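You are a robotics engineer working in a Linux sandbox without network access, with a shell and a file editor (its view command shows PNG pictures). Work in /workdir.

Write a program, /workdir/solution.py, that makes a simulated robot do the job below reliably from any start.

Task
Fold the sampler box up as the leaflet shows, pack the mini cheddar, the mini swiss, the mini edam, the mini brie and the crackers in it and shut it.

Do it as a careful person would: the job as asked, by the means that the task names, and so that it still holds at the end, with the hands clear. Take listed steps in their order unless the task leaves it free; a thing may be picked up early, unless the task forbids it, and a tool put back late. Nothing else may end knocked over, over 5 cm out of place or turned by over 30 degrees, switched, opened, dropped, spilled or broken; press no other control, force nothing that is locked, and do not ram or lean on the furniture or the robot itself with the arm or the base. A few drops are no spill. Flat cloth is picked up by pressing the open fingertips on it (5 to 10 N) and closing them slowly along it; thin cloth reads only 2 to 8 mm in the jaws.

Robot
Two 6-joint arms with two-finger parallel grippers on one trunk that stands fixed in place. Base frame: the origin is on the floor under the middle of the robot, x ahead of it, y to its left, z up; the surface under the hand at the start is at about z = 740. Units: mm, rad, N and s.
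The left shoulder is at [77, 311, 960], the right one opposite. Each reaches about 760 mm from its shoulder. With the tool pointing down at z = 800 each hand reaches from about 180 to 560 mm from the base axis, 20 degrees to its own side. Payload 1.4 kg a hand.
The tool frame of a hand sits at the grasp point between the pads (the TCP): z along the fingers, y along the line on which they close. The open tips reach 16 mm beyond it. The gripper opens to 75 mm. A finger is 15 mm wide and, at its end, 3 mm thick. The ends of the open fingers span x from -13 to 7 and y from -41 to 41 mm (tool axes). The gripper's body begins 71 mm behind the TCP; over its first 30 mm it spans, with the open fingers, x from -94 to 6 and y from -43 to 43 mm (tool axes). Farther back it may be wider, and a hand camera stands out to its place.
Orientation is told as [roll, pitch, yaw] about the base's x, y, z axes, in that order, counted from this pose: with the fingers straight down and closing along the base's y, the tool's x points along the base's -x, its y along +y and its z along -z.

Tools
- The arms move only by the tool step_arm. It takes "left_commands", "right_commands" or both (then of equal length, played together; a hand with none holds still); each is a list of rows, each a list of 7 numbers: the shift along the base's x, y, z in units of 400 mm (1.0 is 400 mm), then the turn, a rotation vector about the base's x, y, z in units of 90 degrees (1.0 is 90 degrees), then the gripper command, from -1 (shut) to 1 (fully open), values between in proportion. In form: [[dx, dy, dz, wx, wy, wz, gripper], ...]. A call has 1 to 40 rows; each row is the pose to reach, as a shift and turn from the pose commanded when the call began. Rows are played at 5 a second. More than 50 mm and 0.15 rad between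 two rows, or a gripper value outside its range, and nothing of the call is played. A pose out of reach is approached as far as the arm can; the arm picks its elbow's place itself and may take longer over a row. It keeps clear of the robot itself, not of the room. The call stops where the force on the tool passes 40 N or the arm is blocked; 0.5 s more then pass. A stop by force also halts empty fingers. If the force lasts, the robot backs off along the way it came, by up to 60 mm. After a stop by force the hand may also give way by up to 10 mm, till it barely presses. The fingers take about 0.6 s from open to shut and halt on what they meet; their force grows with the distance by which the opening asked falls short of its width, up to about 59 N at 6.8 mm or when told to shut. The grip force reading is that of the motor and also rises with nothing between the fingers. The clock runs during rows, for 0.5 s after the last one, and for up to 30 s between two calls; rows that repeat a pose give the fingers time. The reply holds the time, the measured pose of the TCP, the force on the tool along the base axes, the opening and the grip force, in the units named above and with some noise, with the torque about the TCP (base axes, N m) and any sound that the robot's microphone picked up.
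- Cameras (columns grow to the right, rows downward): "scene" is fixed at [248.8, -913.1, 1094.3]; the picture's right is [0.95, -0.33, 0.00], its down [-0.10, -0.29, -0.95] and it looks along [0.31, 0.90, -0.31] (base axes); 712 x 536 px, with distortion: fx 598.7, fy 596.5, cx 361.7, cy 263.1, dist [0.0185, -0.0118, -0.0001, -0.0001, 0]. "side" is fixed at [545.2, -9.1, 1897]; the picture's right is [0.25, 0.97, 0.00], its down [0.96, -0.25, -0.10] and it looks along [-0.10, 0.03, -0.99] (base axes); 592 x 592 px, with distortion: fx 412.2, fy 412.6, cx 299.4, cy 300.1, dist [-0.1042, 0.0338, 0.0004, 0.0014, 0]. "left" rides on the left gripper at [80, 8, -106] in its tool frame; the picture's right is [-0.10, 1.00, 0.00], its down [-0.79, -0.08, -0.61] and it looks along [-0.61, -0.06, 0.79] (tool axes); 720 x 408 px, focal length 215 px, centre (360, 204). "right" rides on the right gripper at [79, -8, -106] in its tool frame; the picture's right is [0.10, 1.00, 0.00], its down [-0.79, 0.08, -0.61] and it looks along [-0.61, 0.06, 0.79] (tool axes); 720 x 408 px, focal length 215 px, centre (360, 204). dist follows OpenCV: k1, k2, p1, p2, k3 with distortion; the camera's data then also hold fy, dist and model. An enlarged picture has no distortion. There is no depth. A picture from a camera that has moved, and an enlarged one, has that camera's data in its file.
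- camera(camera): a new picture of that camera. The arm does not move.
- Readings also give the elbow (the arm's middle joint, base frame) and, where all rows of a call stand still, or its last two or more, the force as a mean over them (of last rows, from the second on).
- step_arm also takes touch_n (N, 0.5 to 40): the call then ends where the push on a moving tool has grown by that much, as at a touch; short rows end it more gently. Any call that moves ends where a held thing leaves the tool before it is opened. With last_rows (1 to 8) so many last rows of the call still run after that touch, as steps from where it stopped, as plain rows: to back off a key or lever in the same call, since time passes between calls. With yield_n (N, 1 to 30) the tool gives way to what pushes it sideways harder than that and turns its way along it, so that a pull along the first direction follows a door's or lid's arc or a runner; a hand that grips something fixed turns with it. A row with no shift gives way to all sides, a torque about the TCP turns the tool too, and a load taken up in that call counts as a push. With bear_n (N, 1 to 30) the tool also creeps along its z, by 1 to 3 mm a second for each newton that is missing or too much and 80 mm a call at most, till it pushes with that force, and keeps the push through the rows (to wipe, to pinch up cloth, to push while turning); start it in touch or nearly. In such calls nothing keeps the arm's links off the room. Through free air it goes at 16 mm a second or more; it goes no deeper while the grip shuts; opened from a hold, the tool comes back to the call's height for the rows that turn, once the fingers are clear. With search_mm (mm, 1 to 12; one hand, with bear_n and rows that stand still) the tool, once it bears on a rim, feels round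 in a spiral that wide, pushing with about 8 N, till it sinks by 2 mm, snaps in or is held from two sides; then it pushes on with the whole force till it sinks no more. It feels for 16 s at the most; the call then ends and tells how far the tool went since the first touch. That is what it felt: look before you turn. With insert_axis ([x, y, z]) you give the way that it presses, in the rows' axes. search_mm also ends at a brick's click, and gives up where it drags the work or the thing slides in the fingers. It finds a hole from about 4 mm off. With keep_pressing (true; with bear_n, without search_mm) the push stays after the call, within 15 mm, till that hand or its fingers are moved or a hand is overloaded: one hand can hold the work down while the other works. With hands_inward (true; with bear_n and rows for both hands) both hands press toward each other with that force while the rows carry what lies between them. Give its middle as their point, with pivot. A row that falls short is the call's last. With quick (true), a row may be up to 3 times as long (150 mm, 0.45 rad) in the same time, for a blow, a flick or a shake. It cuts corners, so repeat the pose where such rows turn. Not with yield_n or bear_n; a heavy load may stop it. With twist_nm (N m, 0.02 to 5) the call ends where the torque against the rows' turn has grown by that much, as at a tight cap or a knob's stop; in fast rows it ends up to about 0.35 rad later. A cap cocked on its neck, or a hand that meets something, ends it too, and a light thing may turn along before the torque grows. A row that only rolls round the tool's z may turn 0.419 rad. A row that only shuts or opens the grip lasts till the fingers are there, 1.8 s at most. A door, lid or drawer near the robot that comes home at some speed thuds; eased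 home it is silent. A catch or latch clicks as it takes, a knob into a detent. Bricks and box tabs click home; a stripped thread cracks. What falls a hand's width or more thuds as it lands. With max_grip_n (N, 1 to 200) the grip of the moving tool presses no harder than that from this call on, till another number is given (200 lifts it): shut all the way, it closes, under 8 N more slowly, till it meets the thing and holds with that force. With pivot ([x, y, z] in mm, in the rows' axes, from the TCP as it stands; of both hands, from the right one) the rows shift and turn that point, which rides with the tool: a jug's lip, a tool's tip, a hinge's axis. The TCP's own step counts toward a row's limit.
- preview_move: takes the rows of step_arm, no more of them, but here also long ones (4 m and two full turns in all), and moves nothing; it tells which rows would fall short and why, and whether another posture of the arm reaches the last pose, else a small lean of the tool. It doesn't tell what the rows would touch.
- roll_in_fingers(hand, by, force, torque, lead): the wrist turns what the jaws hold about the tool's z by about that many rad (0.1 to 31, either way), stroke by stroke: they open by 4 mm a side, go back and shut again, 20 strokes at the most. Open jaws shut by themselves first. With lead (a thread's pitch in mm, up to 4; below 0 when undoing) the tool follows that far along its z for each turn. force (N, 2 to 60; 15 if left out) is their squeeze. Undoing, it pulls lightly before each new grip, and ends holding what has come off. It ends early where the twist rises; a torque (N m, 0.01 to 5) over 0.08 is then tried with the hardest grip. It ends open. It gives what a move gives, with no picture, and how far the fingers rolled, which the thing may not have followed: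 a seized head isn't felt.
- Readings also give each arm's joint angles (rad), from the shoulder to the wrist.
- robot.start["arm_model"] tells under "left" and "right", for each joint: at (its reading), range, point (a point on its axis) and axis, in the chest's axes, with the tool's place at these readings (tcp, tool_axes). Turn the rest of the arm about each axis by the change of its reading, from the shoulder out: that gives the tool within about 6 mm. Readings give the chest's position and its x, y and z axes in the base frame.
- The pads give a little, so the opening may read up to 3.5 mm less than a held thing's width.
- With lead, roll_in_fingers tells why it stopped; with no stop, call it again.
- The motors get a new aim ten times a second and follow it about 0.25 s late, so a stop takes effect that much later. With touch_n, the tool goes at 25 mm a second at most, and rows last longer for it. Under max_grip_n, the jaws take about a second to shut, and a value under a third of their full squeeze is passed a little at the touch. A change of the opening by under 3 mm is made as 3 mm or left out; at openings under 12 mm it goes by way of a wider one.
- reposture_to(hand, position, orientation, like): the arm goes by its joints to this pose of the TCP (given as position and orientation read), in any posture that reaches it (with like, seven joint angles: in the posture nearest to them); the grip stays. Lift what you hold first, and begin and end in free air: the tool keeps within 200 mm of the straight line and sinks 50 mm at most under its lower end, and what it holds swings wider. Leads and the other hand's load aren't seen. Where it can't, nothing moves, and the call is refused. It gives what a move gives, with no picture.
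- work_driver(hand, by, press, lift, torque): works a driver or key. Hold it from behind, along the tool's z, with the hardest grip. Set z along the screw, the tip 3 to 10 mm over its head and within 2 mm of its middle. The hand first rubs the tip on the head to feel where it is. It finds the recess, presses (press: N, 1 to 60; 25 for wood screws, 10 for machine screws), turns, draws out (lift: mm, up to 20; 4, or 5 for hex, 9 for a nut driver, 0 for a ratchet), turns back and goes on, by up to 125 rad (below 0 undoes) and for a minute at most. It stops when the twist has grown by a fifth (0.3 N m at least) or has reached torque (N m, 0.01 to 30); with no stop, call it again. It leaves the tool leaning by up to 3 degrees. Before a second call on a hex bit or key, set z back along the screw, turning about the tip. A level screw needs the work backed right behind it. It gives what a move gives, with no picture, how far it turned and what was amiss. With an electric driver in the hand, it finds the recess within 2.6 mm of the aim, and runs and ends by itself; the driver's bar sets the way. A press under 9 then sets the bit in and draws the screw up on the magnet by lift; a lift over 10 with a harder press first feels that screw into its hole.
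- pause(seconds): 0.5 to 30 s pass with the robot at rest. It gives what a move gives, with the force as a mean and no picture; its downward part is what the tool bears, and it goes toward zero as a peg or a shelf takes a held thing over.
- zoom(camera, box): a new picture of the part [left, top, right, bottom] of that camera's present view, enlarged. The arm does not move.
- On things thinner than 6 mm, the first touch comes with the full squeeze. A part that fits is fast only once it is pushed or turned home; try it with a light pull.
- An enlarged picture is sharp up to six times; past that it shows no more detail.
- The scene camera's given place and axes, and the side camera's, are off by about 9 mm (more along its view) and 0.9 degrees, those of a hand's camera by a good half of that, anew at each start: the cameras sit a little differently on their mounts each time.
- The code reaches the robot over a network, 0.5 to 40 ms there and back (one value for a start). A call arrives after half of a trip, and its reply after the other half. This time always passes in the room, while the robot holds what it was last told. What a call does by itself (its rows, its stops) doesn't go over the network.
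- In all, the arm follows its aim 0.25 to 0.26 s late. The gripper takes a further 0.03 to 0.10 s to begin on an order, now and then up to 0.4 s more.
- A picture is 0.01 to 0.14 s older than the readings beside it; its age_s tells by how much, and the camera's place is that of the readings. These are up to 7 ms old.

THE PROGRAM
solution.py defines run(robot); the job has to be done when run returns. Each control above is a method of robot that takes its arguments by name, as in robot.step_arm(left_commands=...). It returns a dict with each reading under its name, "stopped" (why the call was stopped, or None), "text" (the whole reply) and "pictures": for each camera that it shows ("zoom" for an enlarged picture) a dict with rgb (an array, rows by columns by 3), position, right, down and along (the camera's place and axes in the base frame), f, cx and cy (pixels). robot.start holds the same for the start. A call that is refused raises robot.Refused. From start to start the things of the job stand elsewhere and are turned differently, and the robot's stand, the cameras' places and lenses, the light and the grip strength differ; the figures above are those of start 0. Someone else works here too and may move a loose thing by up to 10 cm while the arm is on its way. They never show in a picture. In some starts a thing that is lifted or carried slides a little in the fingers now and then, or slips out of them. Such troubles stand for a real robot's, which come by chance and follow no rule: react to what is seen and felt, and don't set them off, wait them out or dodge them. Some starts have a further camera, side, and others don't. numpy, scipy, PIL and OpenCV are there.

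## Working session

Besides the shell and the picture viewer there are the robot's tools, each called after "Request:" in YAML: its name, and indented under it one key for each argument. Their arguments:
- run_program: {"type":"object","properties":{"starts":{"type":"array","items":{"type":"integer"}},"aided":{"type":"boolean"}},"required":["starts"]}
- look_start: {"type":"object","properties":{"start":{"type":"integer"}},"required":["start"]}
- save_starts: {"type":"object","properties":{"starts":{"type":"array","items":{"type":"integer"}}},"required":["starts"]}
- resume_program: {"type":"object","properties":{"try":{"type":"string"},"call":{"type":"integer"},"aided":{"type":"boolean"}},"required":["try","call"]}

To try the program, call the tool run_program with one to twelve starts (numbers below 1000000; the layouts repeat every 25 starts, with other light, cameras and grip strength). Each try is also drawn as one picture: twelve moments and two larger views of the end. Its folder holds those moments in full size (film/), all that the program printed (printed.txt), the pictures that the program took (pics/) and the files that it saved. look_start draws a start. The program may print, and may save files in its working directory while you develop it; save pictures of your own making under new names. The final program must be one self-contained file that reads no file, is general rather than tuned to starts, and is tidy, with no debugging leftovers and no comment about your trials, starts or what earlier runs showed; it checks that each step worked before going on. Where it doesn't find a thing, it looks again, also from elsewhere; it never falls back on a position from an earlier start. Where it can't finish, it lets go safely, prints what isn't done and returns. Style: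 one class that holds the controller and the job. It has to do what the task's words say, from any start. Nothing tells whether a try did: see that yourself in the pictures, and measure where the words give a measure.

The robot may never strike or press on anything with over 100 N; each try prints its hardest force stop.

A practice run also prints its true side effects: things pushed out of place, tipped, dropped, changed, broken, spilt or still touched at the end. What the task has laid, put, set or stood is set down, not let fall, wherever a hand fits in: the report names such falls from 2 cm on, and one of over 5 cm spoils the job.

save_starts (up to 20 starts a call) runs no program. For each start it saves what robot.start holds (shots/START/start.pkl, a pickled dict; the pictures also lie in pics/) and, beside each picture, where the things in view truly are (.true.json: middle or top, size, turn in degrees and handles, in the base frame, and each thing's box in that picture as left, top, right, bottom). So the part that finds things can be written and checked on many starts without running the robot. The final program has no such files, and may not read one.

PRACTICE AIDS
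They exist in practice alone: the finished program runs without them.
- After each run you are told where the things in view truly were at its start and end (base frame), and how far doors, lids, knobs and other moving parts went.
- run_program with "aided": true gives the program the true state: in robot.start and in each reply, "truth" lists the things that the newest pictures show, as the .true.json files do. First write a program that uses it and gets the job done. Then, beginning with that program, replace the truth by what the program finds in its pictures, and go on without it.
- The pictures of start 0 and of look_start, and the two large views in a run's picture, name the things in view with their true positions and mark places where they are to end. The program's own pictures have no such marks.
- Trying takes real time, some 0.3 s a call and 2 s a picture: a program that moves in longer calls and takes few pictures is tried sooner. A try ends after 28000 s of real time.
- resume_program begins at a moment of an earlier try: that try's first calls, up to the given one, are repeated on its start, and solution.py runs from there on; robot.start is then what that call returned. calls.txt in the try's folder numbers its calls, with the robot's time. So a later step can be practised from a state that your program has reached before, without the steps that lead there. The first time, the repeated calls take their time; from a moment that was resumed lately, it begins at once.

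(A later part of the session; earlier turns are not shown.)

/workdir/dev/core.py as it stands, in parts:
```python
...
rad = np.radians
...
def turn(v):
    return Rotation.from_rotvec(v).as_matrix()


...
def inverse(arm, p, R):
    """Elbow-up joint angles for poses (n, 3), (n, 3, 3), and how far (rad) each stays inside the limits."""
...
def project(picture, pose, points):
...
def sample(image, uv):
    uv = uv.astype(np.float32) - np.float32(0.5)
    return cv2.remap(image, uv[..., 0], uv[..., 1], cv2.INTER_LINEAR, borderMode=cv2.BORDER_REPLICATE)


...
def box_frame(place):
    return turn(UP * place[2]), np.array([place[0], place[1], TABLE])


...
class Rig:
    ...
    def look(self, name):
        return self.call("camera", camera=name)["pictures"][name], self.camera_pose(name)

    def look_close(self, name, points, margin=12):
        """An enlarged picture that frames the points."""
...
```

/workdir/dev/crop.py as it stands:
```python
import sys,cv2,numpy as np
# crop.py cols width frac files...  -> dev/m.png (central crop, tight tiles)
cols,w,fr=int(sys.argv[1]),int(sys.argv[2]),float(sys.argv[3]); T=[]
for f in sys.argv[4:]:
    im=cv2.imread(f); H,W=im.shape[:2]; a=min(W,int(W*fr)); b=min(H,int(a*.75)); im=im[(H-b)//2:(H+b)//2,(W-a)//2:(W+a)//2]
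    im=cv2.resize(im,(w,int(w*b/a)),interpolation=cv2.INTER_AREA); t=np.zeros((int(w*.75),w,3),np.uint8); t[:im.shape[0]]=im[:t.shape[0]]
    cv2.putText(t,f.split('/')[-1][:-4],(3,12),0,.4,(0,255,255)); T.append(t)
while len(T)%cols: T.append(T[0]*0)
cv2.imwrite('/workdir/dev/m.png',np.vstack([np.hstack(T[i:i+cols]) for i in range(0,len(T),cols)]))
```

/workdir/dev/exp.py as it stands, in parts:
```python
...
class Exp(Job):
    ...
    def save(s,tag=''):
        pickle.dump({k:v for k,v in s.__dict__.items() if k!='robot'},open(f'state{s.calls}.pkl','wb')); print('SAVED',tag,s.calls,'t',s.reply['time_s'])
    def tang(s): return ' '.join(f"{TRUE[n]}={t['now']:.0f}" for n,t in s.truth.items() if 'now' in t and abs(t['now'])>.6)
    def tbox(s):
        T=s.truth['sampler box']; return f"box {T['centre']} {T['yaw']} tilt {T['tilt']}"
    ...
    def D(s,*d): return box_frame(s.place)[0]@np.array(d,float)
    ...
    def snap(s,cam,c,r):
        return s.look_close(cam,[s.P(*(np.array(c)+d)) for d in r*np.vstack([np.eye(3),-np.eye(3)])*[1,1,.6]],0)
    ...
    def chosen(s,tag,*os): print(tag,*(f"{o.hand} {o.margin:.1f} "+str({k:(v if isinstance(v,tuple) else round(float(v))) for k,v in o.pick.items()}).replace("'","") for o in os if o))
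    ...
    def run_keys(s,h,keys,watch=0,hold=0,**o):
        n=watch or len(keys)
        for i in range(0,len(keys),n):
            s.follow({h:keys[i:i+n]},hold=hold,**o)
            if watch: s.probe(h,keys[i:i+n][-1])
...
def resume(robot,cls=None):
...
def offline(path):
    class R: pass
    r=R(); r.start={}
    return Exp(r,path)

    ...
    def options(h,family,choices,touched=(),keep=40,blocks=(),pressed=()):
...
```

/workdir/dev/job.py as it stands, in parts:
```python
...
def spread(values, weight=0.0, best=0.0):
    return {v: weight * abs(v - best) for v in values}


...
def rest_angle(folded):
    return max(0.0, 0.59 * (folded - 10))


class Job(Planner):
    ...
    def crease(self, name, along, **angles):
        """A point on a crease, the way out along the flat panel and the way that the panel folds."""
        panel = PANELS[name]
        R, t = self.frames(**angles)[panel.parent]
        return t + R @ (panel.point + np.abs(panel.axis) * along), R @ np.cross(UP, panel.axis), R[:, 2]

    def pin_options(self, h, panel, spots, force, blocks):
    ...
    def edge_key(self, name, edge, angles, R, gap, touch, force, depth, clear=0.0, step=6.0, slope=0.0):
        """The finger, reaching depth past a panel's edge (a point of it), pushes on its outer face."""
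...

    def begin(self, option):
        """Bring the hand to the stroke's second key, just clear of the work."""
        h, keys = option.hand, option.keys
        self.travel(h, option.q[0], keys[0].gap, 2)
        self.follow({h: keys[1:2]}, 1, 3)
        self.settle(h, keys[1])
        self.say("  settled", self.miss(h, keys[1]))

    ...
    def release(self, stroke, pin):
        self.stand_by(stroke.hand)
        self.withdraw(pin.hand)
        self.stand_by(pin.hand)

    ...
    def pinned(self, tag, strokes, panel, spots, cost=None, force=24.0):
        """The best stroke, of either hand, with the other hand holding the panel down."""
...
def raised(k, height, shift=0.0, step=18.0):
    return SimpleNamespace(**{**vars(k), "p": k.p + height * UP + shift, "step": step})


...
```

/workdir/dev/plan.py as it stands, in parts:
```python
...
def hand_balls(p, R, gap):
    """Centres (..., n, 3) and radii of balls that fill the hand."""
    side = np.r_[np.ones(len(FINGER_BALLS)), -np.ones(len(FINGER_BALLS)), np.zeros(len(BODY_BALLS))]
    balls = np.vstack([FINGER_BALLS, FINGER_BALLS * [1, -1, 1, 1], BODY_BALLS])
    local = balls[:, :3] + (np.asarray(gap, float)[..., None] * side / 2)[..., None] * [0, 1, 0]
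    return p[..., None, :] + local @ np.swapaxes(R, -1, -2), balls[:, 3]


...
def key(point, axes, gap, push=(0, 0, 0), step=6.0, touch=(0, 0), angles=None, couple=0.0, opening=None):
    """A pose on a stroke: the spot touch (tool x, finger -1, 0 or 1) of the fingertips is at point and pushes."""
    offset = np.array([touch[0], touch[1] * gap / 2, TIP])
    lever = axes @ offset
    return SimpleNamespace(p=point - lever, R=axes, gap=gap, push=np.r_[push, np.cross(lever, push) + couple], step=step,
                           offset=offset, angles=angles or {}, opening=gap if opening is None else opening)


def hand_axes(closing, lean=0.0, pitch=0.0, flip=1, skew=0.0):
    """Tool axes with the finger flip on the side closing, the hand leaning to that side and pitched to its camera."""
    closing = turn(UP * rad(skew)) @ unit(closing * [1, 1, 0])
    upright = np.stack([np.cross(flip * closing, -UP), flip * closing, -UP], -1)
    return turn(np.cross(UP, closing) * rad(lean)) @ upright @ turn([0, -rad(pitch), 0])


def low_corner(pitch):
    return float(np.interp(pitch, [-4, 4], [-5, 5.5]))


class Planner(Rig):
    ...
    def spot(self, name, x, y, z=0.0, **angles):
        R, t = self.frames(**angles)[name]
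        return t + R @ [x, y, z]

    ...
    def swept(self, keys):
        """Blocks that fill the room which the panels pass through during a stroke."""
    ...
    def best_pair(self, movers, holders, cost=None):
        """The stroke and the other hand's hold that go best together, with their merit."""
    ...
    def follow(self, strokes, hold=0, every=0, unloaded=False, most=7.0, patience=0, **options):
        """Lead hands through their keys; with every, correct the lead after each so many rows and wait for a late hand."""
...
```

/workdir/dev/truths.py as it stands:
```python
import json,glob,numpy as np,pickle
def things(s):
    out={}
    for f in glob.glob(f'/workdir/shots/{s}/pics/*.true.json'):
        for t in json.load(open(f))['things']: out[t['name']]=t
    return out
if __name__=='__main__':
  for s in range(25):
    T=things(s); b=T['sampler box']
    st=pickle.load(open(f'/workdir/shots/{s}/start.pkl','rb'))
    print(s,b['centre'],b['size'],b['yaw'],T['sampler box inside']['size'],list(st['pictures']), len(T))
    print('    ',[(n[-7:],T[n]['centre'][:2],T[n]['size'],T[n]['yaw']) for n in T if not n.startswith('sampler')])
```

```bash
cd /workdir; python3 - <<'E'
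s=open('dev/job.py').read()
a=s.index("    def begin(self, option):")
new='''    def raise_options(self, h):
        """A light grip on a wing swings the back wall up, with the lid; the wing turns between the pads."""
        across = box_frame(self.place)[0][:, 0]

        def family(sx, first, last, lean):
            wing = "wing+" if sx > 0 else "wing-"

            def pose(back, lid, gap=3, **more):
                angles = {"back": back, "lid": lid}
                R = hand_axes(across * sx, lean, np.interp(back + lid, [0, 105], [-first, -last]), sx)
                point = self.spot(wing, sx * 114.0, 300.0, **angles)
                return key(point + R[:, 2] * 4, R, gap, angles=angles, step=14, **more)

            near, rest = pose(0, 0, 36), pose(48, 4, 36)
            return ([raised(near, 80), raised(near, 35), near, pose(0, 0, opening=0)]
                    + [pose(back, min(back, 10), opening=0) for back in (8, 20, 35, 50, 65, 80)] + [pose(91, 16, opening=0)]
                    + [pose(70, 9, opening=0), pose(48, 4, opening=0), rest, raised(rest, 50, -40 * rest.R[:, 2])])

        return self.options(h, family, {"sx": spread((1, -1)), "first": spread((-15, 0, 15), 0.005), "last": spread((15, 30, 45), 0.01, 45),
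                                        "lean": spread((-10, 0, 10), 0.02, -8)}, ("lid", "flap"), pressed=("wing+", "wing-"))

    def raise_lid(self):
        stroke, pin = self.pinned("raise", self.raise_options, "base", {(x, y): 0.002 * -y for x in (-50, 0, 50) for y in (-55, -30, 0)})
        h, keys = stroke.hand, stroke.keys
        self.follow({h: keys[2:3]}, 1, 4)
        self.follow({h: keys[3:4]}, 4, max_grip_n=6)
        self.run_keys(h, keys[4:-2], self.watch, every=4)
        self.run_keys(h, keys[-2:-1], self.watch, 2)
        self.follow({h: keys[-1:]})
        self.angles.update(keys[-1].angles)
        self.release(stroke, pin)

'''
s=s[:a]+new+s[a:]
open('dev/job.py','w').write(s)
E
cd dev; python3 - <<'E'
from exp import *
c=offline('/workdir/runs/063_start22/state1252.pkl')
for h in HANDS:
    o=c.raise_options(h)
    for x in o[:4]: c.chosen('r',x)
    c.why(c.raise_options,h)
    if o:
        sc,st,pin=c.best_pair(o,c.pin_options(OTHER[h],'base',{(x, y): 0.002 * -y for x in (-50, 0, 50) for y in (-55, -30, 0)},24,c.swept(o[0].keys)))
        c.chosen(str(sc),st,pin)
        if st: print(st.keys[2].R[:,0],c.D(0,1,0), st.keys[10].R[:,2])
E
```

```text
    left sx=1 first=15 last=15 lean=-10 | ik2:-3.6
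    left sx=1 first=15 last=30 lean=-10 | ik2:-3.6
    left sx=1 first=15 last=45 lean=-10 | ik2:-3.6
    right sx=1 first=-15 last=15 lean=10 | ik10:-4.5
    right sx=1 first=0 last=15 lean=10 | ik10:-4.5
    right sx=1 first=15 last=15 lean=10 | ik10:-4.5
```

```bash
cd /workdir; python3 - <<'E'
s=open('dev/job.py').read()
a=s.index("    def raise_options(self, h):"); b=s.index("    def begin(self, option):")
new='''    def prop_options(self, h):
        """A light grip on a wing bends the back wall up, with the lid; the wing turns between the pads."""
        across = box_frame(self.place)[0][:, 0]

        def family(sx, flip, pitch, lean):
            wing, R = "wing+" if sx > 0 else "wing-", hand_axes(across * sx, lean, pitch, flip)

            def pose(back, gap=3, **more):
                angles = {"back": back, "lid": min(back / 2, 8)}
                return key(self.spot(wing, sx * 114.0, 270.0, **angles) + R[:, 2] * 4, R, gap, angles=angles, step=14, **more)

            near, rest = pose(0, 36), pose(18, 36)
            return ([raised(near, 80), raised(near, 35), near] + [pose(back, opening=0) for back in (0, 10, 25, 42, 30, 18)]
                    + [rest, raised(rest, 50)])

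        return self.options(h, family, {"sx": spread((1, -1)), "flip": spread((1, -1)), "pitch": spread((-15, 0, 15), 0.005),
                                        "lean": spread((-15, -5, 5), 0.02, -8)}, ("lid", "flap"), pressed=("wing+", "wing-"))

    def swing_options(self, h, top):
        """A pad under the lid's end swings the back wall upright and the lid on to top degrees."""
        out, back, lid = self.crease("back", 0)[1], self.angles["back"], self.angles["lid"]

        def family(along, flip, skew, lean, pitch):
            def pose(back, lid, **more):
                R = hand_axes(out, np.interp(back + lid, [120, 175], [lean, 25]), pitch, flip, skew)
                return self.edge_key("lid", (along, 349.0), {"back": back, "lid": lid}, R, 75, (low_corner(pitch), flip), 0, 22, step=14, **more)

            near, away = pose(back, lid, clear=25), pose(rest_angle(90), rest_angle(top), clear=25)
            keys = ([raised(near, 50, 40 * out), near, pose(back, lid)]
                    + [pose(back + u * (91 - back), lid + u * 12) for u in np.linspace(0, 1, 6)[1:]]
                    + [pose(91, angle) for angle in np.linspace(lid + 12, top, 7)[1:]])
            if top < 80:
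                return keys + [pose(70, (top + rest_angle(top)) / 2), away, raised(away, 30, 20 * out)]
            return keys + [raised(keys[-1], 10), raised(keys[-1], 30), raised(keys[-1], 60)]

        return self.options(h, family, {"along": spread((-45, 0, 45), 0.003), "flip": spread((1, -1)), "skew": spread((-20, 0, 20), 0.02),
                                        "lean": spread((35, 45, 55), 0.01, 45), "pitch": spread((-20, 0, 20, 40), 0.01)}, ("lid", "flap"))

    def prop_lid(self):
        stroke, pin = self.pinned("prop", self.prop_options, "base", {(x, y): 0.002 * -y for x in (-50, 0, 50) for y in (-55, -30, 0)})
        h, keys = stroke.hand, stroke.keys
        self.follow({h: keys[2:3]}, 1, 4)
        self.follow({h: keys[3:4]}, 4, max_grip_n=6)
        self.run_keys(h, keys[4:-2], self.watch, every=4)
        self.run_keys(h, keys[-2:-1], self.watch, 2)
        self.follow({h: keys[-1:]})
        self.angles.update(back=18, lid=0)
        self.release(stroke, pin)

    def swing_lid(self, top):
        stroke, pin = self.pinned("swing", lambda h: self.swing_options(h, top), "base", {(x, y): 0.002 * -y for x in (-50, 0, 50) for y in (-55, -30, 0)})
        self.run_keys(stroke.hand, stroke.keys[2:], self.watch, every=4)
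        self.angles.update(back=rest_angle(90), lid=rest_angle(top))
        self.release(stroke, pin)

'''
s=s[:a]+new+s[b:]
open('dev/job.py','w').write(s)
E
cd dev; python3 - <<'E'
from exp import *
c=offline('/workdir/runs/063_start22/state1252.pkl')
p0=c.place.copy()
for pl in ([430,115,np.pi],[400,60,np.pi],[400,0,np.pi],[430,0,np.pi*1.1],[430,0,np.pi*.9]):
  c.place=np.array(pl); c.blocks=(); print(pl)
  for nm,f,an in (('prop',c.prop_options,(0,0)),('swing25',lambda h:c.swing_options(h,25),(16,0)),('swing90',lambda h:c.swing_options(h,90),(45,8))):
    c.angles['back'],c.angles['lid']=an
    h='right'
    o=f(h)
    if not o: c.why(f,h,n=1); continue
    sc,st,pin=c.best_pair(o,c.pin_options(OTHER[h],'base',{(x, y): 0.002 * -y for x in (-50, 0, 50) for y in (-55, -30, 0)},24,c.swept(o[0].keys)))
    c.chosen('  %s %.1f'%(nm,sc),st or o[0],pin)
E
```

```text
[430, 115, 3.141592653589793]
  prop 4.7 right 3.0 {sx: 1, flip: 1, pitch: 0, lean: -5} left 4.3 {spot: (50, 0), heading: 264, pitch: 0}
  swing25 -inf right 2.0 {along: 0, flip: -1, skew: 0, lean: 45, pitch: 0}
  swing90 -inf right 2.5 {along: 45, flip: -1, skew: 0, lean: 45, pitch: 20}
[400, 60, 3.141592653589793]
  prop 4.7 right 3.8 {sx: 1, flip: 1, pitch: 0, lean: -5} left 3.0 {spot: (50, 0), heading: 264, pitch: 0}
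  swing25 -inf right 2.0 {along: 0, flip: -1, skew: 0, lean: 45, pitch: 0}
  swing90 -inf right 2.6 {along: 0, flip: -1, skew: 0, lean: 45, pitch: 20}
[400, 0, 3.141592653589793]
  prop 4.7 right 4.0 {sx: 1, flip: 1, pitch: 0, lean: -5} left 2.9 {spot: (50, 0), heading: 264, pitch: 0}
  swing25 -inf right 1.9 {along: 0, flip: -1, skew: 0, lean: 45, pitch: 20}
  swing90 -inf right 2.6 {along: 0, flip: -1, skew: 0, lean: 45, pitch: 20}
[430, 0, 3.455751918948773]
  prop 4.7 right 2.8 {sx: 1, flip: 1, pitch: 0, lean: -5} left 3.9 {spot: (50, 0), heading: 240, pitch: 0}
  swing25 -inf right 1.8 {along: 0, flip: -1, skew: 0, lean: 45, pitch: 40}
  swing90 -inf right 2.4 {along: 0, flip: -1, skew: 0, lean: 45, pitch: 40}
[430, 0, 2.827433388230814]
  prop 4.7 right 4.0 {sx: -1, flip: -1, pitch: 0, lean: -5} left 3.2 {spot: (50, 0), heading: 264, pitch: 0}
  swing25 -inf right 1.9 {along: 0, flip: -1, skew: 0, lean: 35, pitch: 0}
  swing90 -inf right 2.6 {along: 0, flip: -1, skew: 0, lean: 45, pitch: 0}
```

```bash
cd /workdir; sed -i 's/lambda h: self.swing_options(h, top), "base", {(x, y): 0.002 \* -y for x in (-50, 0, 50) for y in (-55, -30, 0)})/lambda h: self.swing_options(h, top), "base", {(x, y): 0.002 * -y for x in (-50, 0, 50) for y in (-70, -50)})/' dev/job.py; cd dev; python3 - <<'E'
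from exp import *
c=offline('/workdir/runs/063_start22/state1252.pkl')
p0=c.place.copy()
for pl in ([430,115,np.pi],[400,60,np.pi],[400,0,np.pi]):
  c.place=np.array(pl); c.blocks=(); print(pl)
  for nm,f,an in (('swing13',lambda h:c.swing_options(h,13),(16,0)),):
    c.angles['back'],c.angles['lid']=an
    h='right'
    o=f(h)
    P=c.pin_options(OTHER[h],'base',{(x, y): 0.002 * -y for x in (-50, 0, 50) for y in (-70, -50)},24,c.swept(o[0].keys)); print(len(P))
    sc,st,pin=c.best_pair(o,P)
    c.chosen('  %s %.1f'%(nm,sc),st or o[0],pin)
E
cat > ../solution.py <<'E'
import sys
sys.path.insert(0,'/workdir/dev')
from exp import *
def run(robot):
    c=resume(robot)
    def done(): c.sync(); print(' '.join(x for x in c.tang().split() if x[:2] in('wi','fl','li','ba','be')),c.tbox()); c.save()
    c.watch=2
    c.prop_lid(); done(); c.snap('scene',(0,150,50),250)
    c.swing_lid(13); done(); c.snap('scene',(0,150,50),250)
E
```

```text
[430, 115, 3.141592653589793]
18
  swing13 4.1 right 2.0 {along: 0, flip: -1, skew: 0, lean: 45, pitch: 0} left 2.5 {spot: (0, -50), heading: 0, pitch: 30}
[400, 60, 3.141592653589793]
20
  swing13 4.1 right 2.0 {along: 0, flip: -1, skew: 0, lean: 45, pitch: 0} left 2.5 {spot: (0, -50), heading: 0, pitch: 30}
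[400, 0, 3.141592653589793]
20
  swing13 3.9 right 1.9 {along: 0, flip: -1, skew: 0, lean: 45, pitch: 20} left 2.5 {spot: (0, -50), heading: 0, pitch: 30}
```

Request:
resume_program:
  try: "063_start22"
  call: 1252
  aided: true

```text
start 22: the program crashed; ended at 1048 s after 46 calls; force stops 0; side effects: none; picture: runs/064_start22/film.png
truly, at the start (base frame, mm): sampler box middle [417.0, -21.0, 741.0], turned 174.0 degrees; mini cheddar middle [511.0, 260.0, 751.0], turned 85.0 degrees; sampler box inside top [417.0, -23.0, 743.0], turned 174.0 degrees; mini swiss middle [404.0, -555.0, 751.0], turned -16.0 degrees; mini edam middle [383.0, 271.0, 751.0], turned -17.0 degrees; mini brie middle [673.0, 206.0, 751.0], turned -32.0 degrees; crackers middle [508.0, -542.0, 751.0], turned 56.0 degrees; sampler box right front ear middle [307.0, 118.0, 741.0], turned to -0.0 degrees (shut 90.0, open 0.0); sampler box right side middle [294.0, -9.0, 741.0], turned to 0.0 degrees (shut 90.0, open 0.0); sampler box front wall middle [430.0, 107.0, 741.0], turned to -0.0 degrees (shut 90.0, open 0.0); sampler box wall top middle [432.0, 136.0, 741.0], turned to -0.0 degrees (shut 90.0, open 0.0); sampler box inner wall middle [435.0, 166.0, 741.0], turned to 0.0 degrees (shut 90.0, open 0.0); sampler box lid flap middle [380.0, -389.0, 741.0], turned to 0.0 degrees (shut 90.0, open 0.0); sampler box right back ear middle [282.0, -136.0, 741.0], turned to 0.0 degrees (shut 90.0, open 0.0); sampler box left front ear middle [552.0, 94.0, 741.0], turned to -0.0 degrees (shut 90.0, open 0.0); sampler box left side middle [539.0, -33.0, 741.0], turned to 0.0 degrees (shut 90.0, open 0.0)
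truly, at the end (base frame, mm): sampler box middle [430.0, 115.0, 741.0], turned 178.0 degrees; mini cheddar middle [511.0, 260.0, 751.0], turned 85.0 degrees; sampler box inside top [430.0, 114.0, 743.0], turned 178.0 degrees; mini swiss middle [404.0, -555.0, 751.0], turned -16.0 degrees; mini edam middle [383.0, 271.0, 751.0], turned -17.0 degrees; mini brie middle [673.0, 206.0, 751.0], turned -32.0 degrees; crackers middle [508.0, -542.0, 751.0], turned 56.0 degrees; sampler box lid flap middle [420.0, -227.0, 772.0], turned to 100.8 degrees (shut 90.0, open 0.0); sampler box wall top middle [433.0, 214.0, 795.0], turned to 78.1 degrees (shut 90.0, open 0.0); sampler box front wall middle [433.0, 217.0, 768.0], turned to 89.6 degrees (shut 90.0, open 0.0); sampler box inner wall middle [433.0, 210.0, 770.0], turned to 101.0 degrees (shut 90.0, open 0.0); sampler box right lid wing middle [332.0, -136.0, 769.0], turned to 95.5 degrees (shut 90.0, open 0.0); sampler box right side middle [333.0, 118.0, 768.0], turned to 88.7 degrees (shut 90.0, open 0.0); sampler box lid middle [422.0, -136.0, 748.0], turned to -3.2 degrees (shut 90.0, open 0.0)
truly, parts that move: sampler box right front ear turns from 90 (shut) to 0 (open) degrees: -0 at the start, -0 to 89.6 on the way, 89.6 at the end; sampler box right side turns from 90 (shut) to 0 (open) degrees: 0 at the start, 0 to 88.8 on the way, 88.7 at the end; sampler box front wall turns from 90 (shut) to 0 (open) degrees: -0 at the start, -0 to 89.6 on the way, 89.6 at the end; sampler box wall top turns from 90 (shut) to 0 (open) degrees: -0 at the start, -0 to 78.1 on the way, 78.1 at the end; sampler box inner wall turns from 90 (shut) to 0 (open) degrees: 0 at the start, 0 to 101 on the way, 101 at the end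; sampler box lid flap turns from 90 (shut) to 0 (open) degrees: 0 at the start, 0 to 100.8 on the way, 100.8 at the end; sampler box right back ear turns from 90 (shut) to 0 (open) degrees: 0 at the start, 0 to 85 on the way, 85 at the end; sampler box left front ear turns from 90 (shut) to 0 (open) degrees: -0 at the start, -0 to -0 on the way, -0 at the end
prop 4.7 right 3.2 {sx: 1, flip: 1, pitch: 0, lean: -5} left 4.2 {spot: (50, 0), heading: 264, pitch: 0}
  settled [ 0.3 -0.1  0.4]
   {'back': 25, 'lid': 8} miss [ 1.7  1.6 -2.2] F [-0.3  0.3 -4.3] gap 3 lid=6 back=24 
   {'back': 30, 'lid': 8} miss [ 1.1 -5.6  4.8] F [-2.2 -3.   0.9] gap 4 lid=9 back=30 
   {'back': 18, 'lid': 8} miss [-0.5 -1.9  5.8] F [-0.4 -0.6  2.8] gap 4 lid=9 back=17 
   {'back': 18, 'lid': 8} miss [ 0.2  4.9 -1.3] F [-0.2 -0.3  0.8] gap 36 lid=-3 back=4 
flap=101 bear+=85 wing+=96 lid=-3 wing-=96 back=5 bear-=87 box [430.0, 115.0, 741.0] 178.0 tilt 0
SAVED  1297 t 1048.0
swing -inf
Traceback (most recent call last):
  File "solution.py", line 9, in run
    c.swing_lid(13); done(); c.snap('scene',(0,150,50),250)
    ~~~~~~~~~~~^^^^
  File "/workdir/dev/job.py", line 275, in swing_lid
    stroke, pin = self.pinned("swing", lambda h: self.swing_options(h, top), "base", {(x, y): 0.002 * -y for x in (-50, 0, 50) for y in (-70, -50)})
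                  ~~~~~~~~~~~^^^^^^^^^^^^^^^^^^^^^^^^^^^^^^^^^^^^^^^^^^^^^^^^^^^^^^^^^^^^^^^^^^^^^^^^^^^^^^^^^^^^^^^^^^^^^^^^^^^^^^^^^^^^^^^^^^^^^^^
  File "/workdir/dev/job.py", line 332, in pinned
    self.travel(pin.hand, pin.q[0], pin.keys[0].gap)
                ^^^^^^^^
AttributeError: 'NoneType' object has no attribute 'hand'
```

```bash
cd /workdir; python3 - <<'E'
s=open('dev/job.py').read()
a=s.index("        def family(sx, flip, pitch, lean):"); b=s.index("    def swing_options(")
new='''        def family(sx, flip, pitch, along):
            wing = "wing+" if sx > 0 else "wing-"

            def pose(back, gap=3, **more):
                angles = {"back": back, "lid": min(back / 2, 8)}
                R = turn(across * rad(pitch * back / 60)) @ hand_axes(across * sx, 90 - self.angles[wing], 0, flip)
                return key(self.spot(wing, sx * 117.0, along, **angles) + R[:, 2] * 4, R, gap, angles=angles, step=14, **more)

            near, rest = pose(0, 36), pose(12, 36)
            return ([raised(near, 80), raised(near, 35), near] + [pose(back, opening=0) for back in (0, 10, 25, 42, 60, 35, 12)]
                    + [rest, raised(rest, 50)])

        return self.options(h, family, {"sx": spread((1, -1)), "flip": spread((1, -1)), "pitch": spread((0, 15, 30), 0.005),
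                                        "along": spread((240, 270, 300), 0.002, 300)}, pressed=("wing+", "wing-"))

'''
s=s[:a]+new+s[b:]
s=s.replace("self.angles.update(back=18, lid=0)","self.angles.update(back=15, lid=-3)")
s=s.replace("(low_corner(pitch), flip), 0, 22, step=14, **more)","(low_corner(pitch), flip), 0, np.interp(back, [15, 40], [15, 25]), step=14, **more)")
s=s.replace("near, away = pose(back, lid, clear=25), pose(rest_angle(90), rest_angle(top), clear=25)","near, away = pose(back, lid, clear=15), pose(34, rest_angle(top) - 3, clear=25)")
open('dev/job.py','w').write(s)
E
cd dev; python3 - <<'E'
from exp import *
c=offline('/workdir/runs/063_start22/state1252.pkl')
for pl in ([430,115,np.pi],[400,60,np.pi],[400,0,np.pi]):
  c.place=np.array(pl); c.blocks=(); print(pl)
  for nm,f,an in (('prop',c.prop_options,(0,0)),('swing13',lambda h:c.swing_options(h,13),(15,-3))):
    c.angles['back'],c.angles['lid']=an
    h='right'
    o=f(h)
    if not o: c.why(f,h); continue
    P=c.pin_options(OTHER[h],'base',{(x, y): 0.002 * -y for x in (-50, 0, 50) for y in (-70, -50)},24,c.swept(o[0].keys)); print(len(P))
    sc,st,pin=c.best_pair(o,P)
    c.chosen('  %s %.1f'%(nm,sc),st or o[0],pin)
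E
```

```text
[430, 115, 3.141592653589793]
37
  prop 4.1 right 1.6 {sx: 1, flip: 1, pitch: 0, along: 240} left 4.0 {spot: (0, -70), heading: 0, pitch: 0}
22
  swing13 4.1 right 2.0 {along: 0, flip: -1, skew: 0, lean: 45, pitch: 0} left 2.5 {spot: (0, -50), heading: 0, pitch: 30}
[400, 60, 3.141592653589793]
39
  prop 4.4 right 2.9 {sx: 1, flip: 1, pitch: 0, along: 240} left 5.3 {spot: (0, -50), heading: 0, pitch: 15}
24
  swing13 4.1 right 2.0 {along: 0, flip: -1, skew: 0, lean: 45, pitch: 0} left 2.5 {spot: (0, -50), heading: 0, pitch: 30}
[400, 0, 3.141592653589793]
38
  prop 4.4 right 3.3 {sx: 1, flip: 1, pitch: 0, along: 240} left 3.1 {spot: (0, -50), heading: 24, pitch: 15}
24
  swing13 4.0 right 1.8 {along: 0, flip: -1, skew: 0, lean: 35, pitch: 0} left 2.5 {spot: (0, -50), heading: 0, pitch: 30}
```

Request:
resume_program:
  try: "063_start22"
  call: 1252
  aided: true

```text
start 22: the program ran to its end; ended at 1099 s after 128 calls; force stops 0; side effects: none; picture: runs/065_start22/film.png
truly, at the start (base frame, mm): sampler box middle [417.0, -21.0, 741.0], turned 174.0 degrees; mini cheddar middle [511.0, 260.0, 751.0], turned 85.0 degrees; sampler box inside top [417.0, -23.0, 743.0], turned 174.0 degrees; mini swiss middle [404.0, -555.0, 751.0], turned -16.0 degrees; mini edam middle [383.0, 271.0, 751.0], turned -17.0 degrees; mini brie middle [673.0, 206.0, 751.0], turned -32.0 degrees; crackers middle [508.0, -542.0, 751.0], turned 56.0 degrees; sampler box right front ear middle [307.0, 118.0, 741.0], turned to -0.0 degrees (shut 90.0, open 0.0); sampler box right side middle [294.0, -9.0, 741.0], turned to 0.0 degrees (shut 90.0, open 0.0); sampler box front wall middle [430.0, 107.0, 741.0], turned to -0.0 degrees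 (shut 90.0, open 0.0); sampler box wall top middle [432.0, 136.0, 741.0], turned to -0.0 degrees (shut 90.0, open 0.0); sampler box inner wall middle [435.0, 166.0, 741.0], turned to 0.0 degrees (shut 90.0, open 0.0); sampler box lid flap middle [380.0, -389.0, 741.0], turned to 0.0 degrees (shut 90.0, open 0.0); sampler box right back ear middle [282.0, -136.0, 741.0], turned to 0.0 degrees (shut 90.0, open 0.0); sampler box left front ear middle [552.0, 94.0, 741.0], turned to -0.0 degrees (shut 90.0, open 0.0); sampler box left side middle [539.0, -33.0, 741.0], turned to 0.0 degrees (shut 90.0, open 0.0)
truly, at the end (base frame, mm): sampler box middle [428.0, 115.0, 741.0], turned 179.0 degrees; mini cheddar middle [511.0, 260.0, 751.0], turned 85.0 degrees; sampler box inside top [428.0, 114.0, 743.0], turned 179.0 degrees; mini swiss middle [404.0, -555.0, 751.0], turned -16.0 degrees; mini edam middle [383.0, 271.0, 751.0], turned -17.0 degrees; mini brie middle [673.0, 206.0, 751.0], turned -32.0 degrees; crackers middle [508.0, -542.0, 751.0], turned 56.0 degrees; sampler box lid flap middle [422.0, -178.0, 890.0], turned to 100.7 degrees (shut 90.0, open 0.0); sampler box wall top middle [430.0, 214.0, 795.0], turned to 78.0 degrees (shut 90.0, open 0.0); sampler box front wall middle [430.0, 217.0, 768.0], turned to 89.6 degrees (shut 90.0, open 0.0); sampler box inner wall middle [430.0, 210.0, 770.0], turned to 101.0 degrees (shut 90.0, open 0.0); sampler box right lid wing middle [334.0, -102.0, 842.0], turned to 95.8 degrees (shut 90.0, open 0.0); sampler box right side middle [331.0, 117.0, 768.0], turned to 88.7 degrees (shut 90.0, open 0.0); sampler box lid middle [423.0, -112.0, 822.0], turned to -0.8 degrees (shut 90.0, open 0.0)
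truly, parts that move: sampler box right front ear turns from 90 (shut) to 0 (open) degrees: -0 at the start, -0 to 89.6 on the way, 89.6 at the end; sampler box right side turns from 90 (shut) to 0 (open) degrees: 0 at the start, 0 to 88.7 on the way, 88.7 at the end; sampler box front wall turns from 90 (shut) to 0 (open) degrees: -0 at the start, -0 to 89.6 on the way, 89.6 at the end; sampler box wall top turns from 90 (shut) to 0 (open) degrees: -0 at the start, -0 to 78.1 on the way, 78 at the end; sampler box inner wall turns from 90 (shut) to 0 (open) degrees: 0 at the start, 0 to 101 on the way, 101 at the end; sampler box lid flap turns from 90 (shut) to 0 (open) degrees: 0 at the start, 0 to 100.8 on the way, 100.7 at the end; sampler box right back ear turns from 90 (shut) to 0 (open) degrees: 0 at the start, 0 to 87 on the way, 86.4 at the end; sampler box left front ear turns from 90 (shut) to 0 (open) degrees: -0 at the start, -0 to -0 on the way, -0 at the end
prop 4.2 right 1.8 {sx: 1, flip: 1, pitch: 0, along: 240} left 1.7 {spot: (50, 0), heading: 240, pitch: 0}
  settled [-0.1  0.  -0.1]
   {'back': 25, 'lid': 8} miss [ 0.5  3.7 -3.5] F [ 0.2  1.2 -5.3] gap 4 lid=3 back=25 
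   {'back': 60, 'lid': 8} miss [ 0.5  9.  -1.9] F [ 2.8  5.2 -4.9] gap 5 lid=-1 back=58 
   {'back': 12, 'lid': 6} miss [-0.  -0.2  3.9] F [-1.7 -2.3 -0.4] gap 4 lid=-2 back=14 
   {'back': 12, 'lid': 6} miss [3.7 3.4 0.4] F [-0.2 -0.5  1. ] gap 36 lid=-2 back=14 
flap=101 bear+=86 wing+=96 lid=-2 wing-=96 back=14 bear-=87 box [428.0, 115.0, 741.0] 179.0 tilt 0
SAVED  1303 t 1051.0
swing 4.2 right 2.1 {along: 0, flip: -1, skew: 0, lean: 45, pitch: 0} left 2.3 {spot: (0, -50), heading: 0, pitch: 30}
  settled [ 0.3  0.  -0.2]
   {'back': 30, 'lid': 1} miss [ 2.5  1.3 -1.4] F [ 0.3  0.5 -0.6] gap 75 lid=1 back=14 
   {'back': 60, 'lid': 6} miss [ 1.3  1.9 -2. ] F [ 2.3  1.8 -1.7] gap 75 lid=9 back=14 
   {'back': 91, 'lid': 10} miss [ 4.1 -1.   0.5] F [ 3.8  3.1 -1.1] gap 75 lid=12 back=14 
   {'back': 91, 'lid': 11} miss [ 1.4  1.4 -1.1] F [ 4.2  4.  -1.5] gap 75 lid=12 back=14 
   {'back': 91, 'lid': 12} miss [-1.9  0.6 -1.6] F [ 3.4  2.8 -1.7] gap 75 lid=13 back=14 
   {'back': 91, 'lid': 13} miss [ 1.6 -0.2 -0.8] F [2.3 3.  0.3] gap 75 lid=14 back=14 
   {'back': 34, 'lid': -1} miss [ 1.   0.3 -0.6] F [ 0.1 -0.8  0.1] gap 74 lid=-1 back=14 
   {'back': 34, 'lid': -1} miss [-5.4  0.7  1.7] F [-0.3 -0.4 -0.6] gap 74 lid=-1 back=14 
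flap=101 bear+=86 wing+=96 lid=-1 wing-=96 back=33 bear-=88 box [428.0, 115.0, 741.0] 179.0 tilt 0
SAVED  1379 t 1098.6
```

```bash
cd /workdir
cd dev; python3 - <<'E'
from truths import *
from core import *
for s in range(25):
    T=things(s); b=T['sampler box']; F,o=box_frame([*b['centre'][:2],rad(b['yaw'])])
    out=[]
    for n,t in T.items():
        if n.startswith('sampler'): continue
        p=np.array(t['centre']); foot=np.array([60,300*np.sign(p[1])]); d=p[:2]-foot; r=np.linalg.norm(d)
        rel=(t['yaw']-np.degrees(np.arctan2(d[1],d[0]))+180)%360-180
        out.append(f"{n.split()[-1][:3]}({p[0]:.0f},{p[1]:.0f})"+(f"R{r:.0f}@{rel:.0f}" if r>520 or r<220 else ''))
    print(s,[int(v) for v in b['centre'][:2]],int(b['yaw']),*out)
E
```

```text
0 [439, -1] 148 che(345,285) swi(327,-412) eda(714,122)R678@-146 bri(580,319)R520@-158 cra(579,-403)R529@-73
1 [494, 104] 171 che(467,421) swi(376,-403) eda(569,448)R530@-136 bri(684,353)R626@-118 cra(493,-392)
2 [425, 175] 171 che(343,463) swi(614,-177)R567@-55 eda(471,564) bri(695,445)R651@-156 cra(382,-305)
3 [441, -62] -166 che(425,234) swi(297,-288) eda(635,233)R579@-58 bri(505,339) cra(574,-518)R558@-156
4 [392, 36] 165 che(291,276) swi(380,-432) eda(574,333) bri(375,422) cra(361,-566)
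5 [438, 59] -171 che(356,334) swi(461,-445) eda(405,482) bri(542,371) cra(657,-446)R615@-129
6 [442, 147] 154 che(364,462) swi(462,-409) eda(636,353)R578@-89 bri(582,525)R568@65 cra(637,-453)R597@-123
7 [474, 11] 174 che(610,429)R565@-113 swi(479,-457) eda(393,354) bri(656,258)R597@-9 cra(312,-428)
8 [376, 71] 155 che(320,360) swi(484,-437) eda(554,335) bri(475,460) cra(380,-440)
9 [490, 57] -171 che(504,468) swi(416,-429) eda(402,340) bri(787,362)R730@109 cra(608,-464)R572@-41
10 [407, 151] -179 che(258,439) swi(310,-409) eda(385,451) bri(502,436) cra(523,-398)
11 [418, 6] -168 che(612,175)R566@-24 swi(495,-439) eda(639,376)R584@42 bri(384,341) cra(702,-331)R643@107
12 [369, 131] -165 che(345,432) swi(311,-275) eda(326,520) bri(459,601) cra(448,-350)
13 [457, 6] 156 che(539,316) swi(415,-426) eda(431,365) bri(730,206)R677@-139 cra(515,-585)R537@64
14 [462, -8] 165 che(487,313) swi(360,-484) eda(682,220)R627@58 bri(621,350)R563@-136 cra(605,-541)R596@168
15 [321, 64] 156 che(277,318)R218@110 swi(452,-368) eda(355,513) bri(603,252)R545@101 cra(265,-492) sig(324,-860)R619@-25 pot(240,-850)R579@-18
16 [472, 34] 167 che(367,348) swi(590,-463)R554@-95 eda(758,274)R698@8 bri(585,476)R554@-25 cra(715,-24)R711@52
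17 [493, -59] 2 che(388,489) swi(461,-412) eda(411,383) bri(535,397) cra(626,-411)R577@13
18 [457, 105] 176 che(676,394)R623@143 swi(365,-425) eda(548,463) bri(418,430) cra(545,-354)
19 [506, 1] 157 che(639,392)R586@150 swi(330,-472) eda(446,339) bri(657,257)R599@-28 cra(480,-558)
20 [465, 153] 154 che(480,525) swi(405,-333) eda(717,319)R657@104 bri(581,527)R568@113 cra(627,-333)R568@2
21 [453, 47] -167 che(384,391) swi(405,-410) eda(603,318)R543@-107 bri(693,305)R633@84 cra(700,-395)R647@-169
22 [417, -21] 174 che(511,260) swi(404,-555) eda(383,271) bri(673,206)R620@-23 cra(508,-542)
23 [467, 56] 160 che(377,421) swi(407,-398) eda(377,296) bri(666,57)R653@94 cra(641,-381)R587@117 pot(340,-900)R662@-25 sig(424,-910)R710@-31
24 [364, -15] -162 che(598,275)R539@117 swi(339,-575) eda(360,285) bri(564,154)R525@113 cra(543,-467)
```

```bash
cd /workdir/dev; python3 - <<'E'
from exp import *
c=offline('/workdir/runs/063_start22/state1252.pkl'); h='left'; arm=c.arms[h]; foot=arm.points[0]
# max radial reach at z=750 and 800 vs (rel yaw of closing axis to tangential, pitch, lean)
for z in (752,800):
  print('z',z)
  for rel in (0,30,60,90):
    row=[]
    for lean in (0,15,30):
        best={}
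        for pitch in (0,15,30,45,60):
            r=np.arange(400,900,5.0); P=np.c_[foot[0]+r,foot[1]+0*r,z+0*r]; m=0
            for flip in (1,-1):
              for sp in (1,-1):
               for sl in (1,-1):
                R=hand_axes(turn(UP*rad(90+rel))[:,0],lean*sl,pitch*sp,flip)
                q,room=inverse(arm,P,np.tile(R,(len(r),1,1))); 
                cc,rr=hand_balls(P[:1],R[None],np.array([75.0]))
                if (cc[0,:,2]-rr-TABLE)[~IS_TIP].min()<2: continue
                if (room>.08).any(): m=max(m,r[room>.08].max())
            best[pitch]=int(m)
        row.append(f"lean{lean}:{list(best.values())}")
    print(' rel',rel,*row)
E
```

```text
z 752
 rel 0 lean0:[480, 545, 610, 665, 0] lean15:[480, 545, 0, 0, 0] lean30:[0, 0, 0, 0, 0]
 rel 30 lean0:[485, 545, 595, 645, 0] lean15:[515, 575, 0, 0, 0] lean30:[0, 0, 0, 0, 0]
 rel 60 lean0:[500, 570, 590, 590, 0] lean15:[555, 590, 0, 0, 0] lean30:[0, 0, 0, 0, 0]
 rel 90 lean0:[525, 525, 520, 510, 0] lean15:[585, 590, 0, 0, 0] lean30:[0, 0, 0, 0, 0]
z 800
 rel 0 lean0:[475, 540, 605, 665, 715] lean15:[475, 540, 605, 665, 710] lean30:[465, 535, 600, 660, 710]
 rel 30 lean0:[480, 535, 595, 645, 690] lean15:[510, 570, 625, 675, 710] lean30:[535, 595, 650, 695, 730]
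 rel 60 lean0:[495, 570, 590, 605, 615] lean15:[550, 585, 640, 645, 655] lean30:[600, 675, 680, 685, 695]
 rel 90 lean0:[520, 520, 515, 505, 440] lean15:[580, 585, 580, 565, 0] lean30:[645, 645, 640, 620, 0]
```

```bash
cd /workdir; cat > solution.py <<'E'
import sys
sys.path.insert(0,'/workdir/dev')
from exp import *
def run(robot):
    c=resume(robot)
    for n in ('mini cheddar','mini swiss','mini edam','mini brie','crackers'):
        t=c.truth[n]; p=np.array(t['centre'],float); print(n,t)
        for cam in ('side','scene'):
            c.look_close(cam,[p+d for d in 50*np.vstack([np.eye(3),-np.eye(3)])],0)
    c.look('side'); c.look('scene')
E
```

```text
(no output)
```

Request:
resume_program:
  try: "065_start22"
  call: 1379
  aided: true

```text
start 22: the program ran to its end; ended at 1099 s after 12 calls; force stops 0; side effects: none; picture: runs/066_start22/film.png
truly, at the start (base frame, mm): sampler box middle [417.0, -21.0, 741.0], turned 174.0 degrees; mini cheddar middle [511.0, 260.0, 751.0], turned 85.0 degrees; sampler box inside top [417.0, -23.0, 743.0], turned 174.0 degrees; mini swiss middle [404.0, -555.0, 751.0], turned -16.0 degrees; mini edam middle [383.0, 271.0, 751.0], turned -17.0 degrees; mini brie middle [673.0, 206.0, 751.0], turned -32.0 degrees; crackers middle [508.0, -542.0, 751.0], turned 56.0 degrees; sampler box right front ear middle [307.0, 118.0, 741.0], turned to -0.0 degrees (shut 90.0, open 0.0); sampler box right side middle [294.0, -9.0, 741.0], turned to 0.0 degrees (shut 90.0, open 0.0); sampler box front wall middle [430.0, 107.0, 741.0], turned to -0.0 degrees (shut 90.0, open 0.0); sampler box wall top middle [432.0, 136.0, 741.0], turned to -0.0 degrees (shut 90.0, open 0.0); sampler box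 inner wall middle [435.0, 166.0, 741.0], turned to 0.0 degrees (shut 90.0, open 0.0); sampler box lid flap middle [380.0, -389.0, 741.0], turned to 0.0 degrees (shut 90.0, open 0.0); sampler box right back ear middle [282.0, -136.0, 741.0], turned to 0.0 degrees (shut 90.0, open 0.0); sampler box left front ear middle [552.0, 94.0, 741.0], turned to -0.0 degrees (shut 90.0, open 0.0); sampler box left side middle [539.0, -33.0, 741.0], turned to 0.0 degrees (shut 90.0, open 0.0)
truly, at the end (base frame, mm): sampler box middle [428.0, 115.0, 741.0], turned 179.0 degrees; mini cheddar middle [511.0, 260.0, 751.0], turned 85.0 degrees; sampler box inside top [428.0, 114.0, 743.0], turned 179.0 degrees; mini swiss middle [404.0, -555.0, 751.0], turned -16.0 degrees; mini edam middle [383.0, 271.0, 751.0], turned -17.0 degrees; mini brie middle [673.0, 206.0, 751.0], turned -32.0 degrees; crackers middle [508.0, -542.0, 751.0], turned 56.0 degrees; sampler box lid flap middle [422.0, -178.0, 890.0], turned to 100.7 degrees (shut 90.0, open 0.0); sampler box wall top middle [430.0, 214.0, 795.0], turned to 78.0 degrees (shut 90.0, open 0.0); sampler box front wall middle [430.0, 217.0, 768.0], turned to 89.6 degrees (shut 90.0, open 0.0); sampler box inner wall middle [430.0, 210.0, 770.0], turned to 101.0 degrees (shut 90.0, open 0.0); sampler box right lid wing middle [334.0, -102.0, 842.0], turned to 95.8 degrees (shut 90.0, open 0.0); sampler box right side middle [331.0, 117.0, 768.0], turned to 88.7 degrees (shut 90.0, open 0.0); sampler box lid middle [423.0, -112.0, 822.0], turned to -0.8 degrees (shut 90.0, open 0.0)
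truly, parts that move: sampler box right front ear turns from 90 (shut) to 0 (open) degrees: -0 at the start, -0 to 89.6 on the way, 89.6 at the end; sampler box right side turns from 90 (shut) to 0 (open) degrees: 0 at the start, 0 to 88.7 on the way, 88.7 at the end; sampler box front wall turns from 90 (shut) to 0 (open) degrees: -0 at the start, -0 to 89.6 on the way, 89.6 at the end; sampler box wall top turns from 90 (shut) to 0 (open) degrees: -0 at the start, -0 to 78.1 on the way, 78 at the end; sampler box inner wall turns from 90 (shut) to 0 (open) degrees: 0 at the start, 0 to 101 on the way, 101 at the end; sampler box lid flap turns from 90 (shut) to 0 (open) degrees: 0 at the start, 0 to 100.8 on the way, 100.7 at the end; sampler box right back ear turns from 90 (shut) to 0 (open) degrees: 0 at the start, 0 to 87 on the way, 86.4 at the end; sampler box left front ear turns from 90 (shut) to 0 (open) degrees: -0 at the start, -0 to 89.6 on the way, 89.6 at the end
mini cheddar {'name': 'mini cheddar', 'centre': [511.0, 260.0, 751.0], 'size': [66.0, 40.0, 22.0], 'yaw': 85.0, 'tilt': 0, 'foot_top_z': [740.0, 762.0]}
mini swiss {'name': 'mini swiss', 'centre': [404.0, -555.0, 751.0], 'size': [75.0, 48.0, 22.0], 'yaw': -16.0, 'tilt': 0, 'foot_top_z': [740.0, 762.0]}
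mini edam {'name': 'mini edam', 'centre': [383.0, 271.0, 751.0], 'size': [75.0, 48.0, 22.0], 'yaw': -17.0, 'tilt': 0, 'foot_top_z': [740.0, 762.0]}
mini brie {'name': 'mini brie', 'centre': [673.0, 206.0, 751.0], 'size': [75.0, 50.0, 22.0], 'yaw': -32.0, 'tilt': 0, 'foot_top_z': [740.0, 762.0]}
crackers {'name': 'crackers', 'centre': [508.0, -542.0, 751.0], 'size': [75.0, 42.0, 22.0], 'yaw': 56.0, 'tilt': 0, 'foot_top_z': [740.0, 762.0]}
```

```bash
cd /workdir; python3 dev/crop.py 4 380 1 $(ls runs/066_start22/pics/*.png)
```

```text
(no output)
```

View /workdir/dev/m.png

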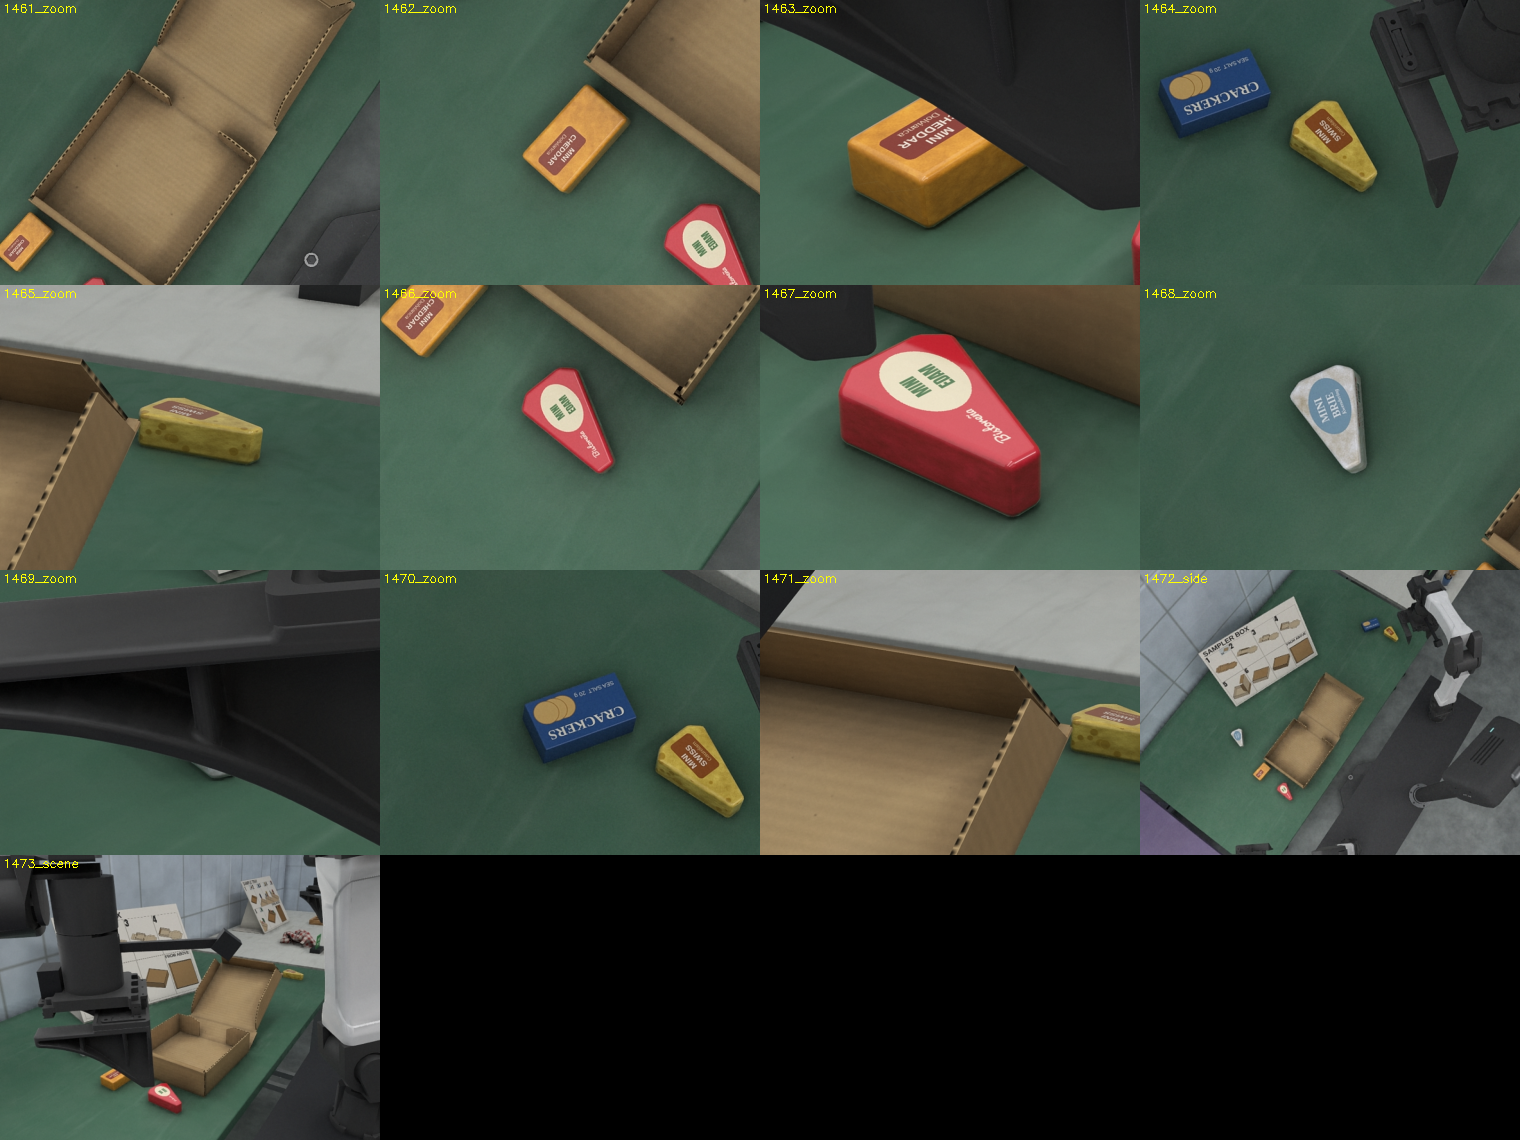

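```bash
cd /workdir/dev; cat > pic.py <<'E'
import json,cv2,numpy as np
def load(f):
    d=json.load(open(f[:-4]+'.json')); d['rgb']=cv2.imread(f)[...,::-1].copy(); return d
E
python3 - <<'E'
from exp import *
from pic import load
c=offline('/workdir/runs/065_start22/state1379.pkl'); T=[]
for n,k in (('mini cheddar',1462),('mini swiss',1464),('mini edam',1466),('mini brie',1468),('crackers',1470)):
    P=load(f'/workdir/runs/066_start22/pics/{k}_zoom.png'); t=c.truth[n]; R=turn(UP*rad(t['yaw']))
    g=np.stack(np.broadcast_arrays(np.arange(-50,50,.25)[None],np.arange(40,-40,-.25)[:,None],11.0),-1)@R.T+np.array(t['centre'])+np.r_[c.bias[:2],0]
    im=sample(P['rgb'],project(P,c.fixed['side'],g)).copy()
    for v in range(0,400,40): im[::4,v]=255
    for v in range(0,320,40): im[v,::4]=255
    T.append(im)
T.append(T[0]*0)
cv2.imwrite('m.png',np.vstack([np.hstack(T[:3]),np.hstack(T[3:])])[...,::-1]); print(c.bias,P.keys())
E
```

```text
[-3.1 -2.7 -0. ] dict_keys(['position', 'right', 'down', 'along', 'f', 'cx', 'cy', 'age_s', 'rgb'])
```

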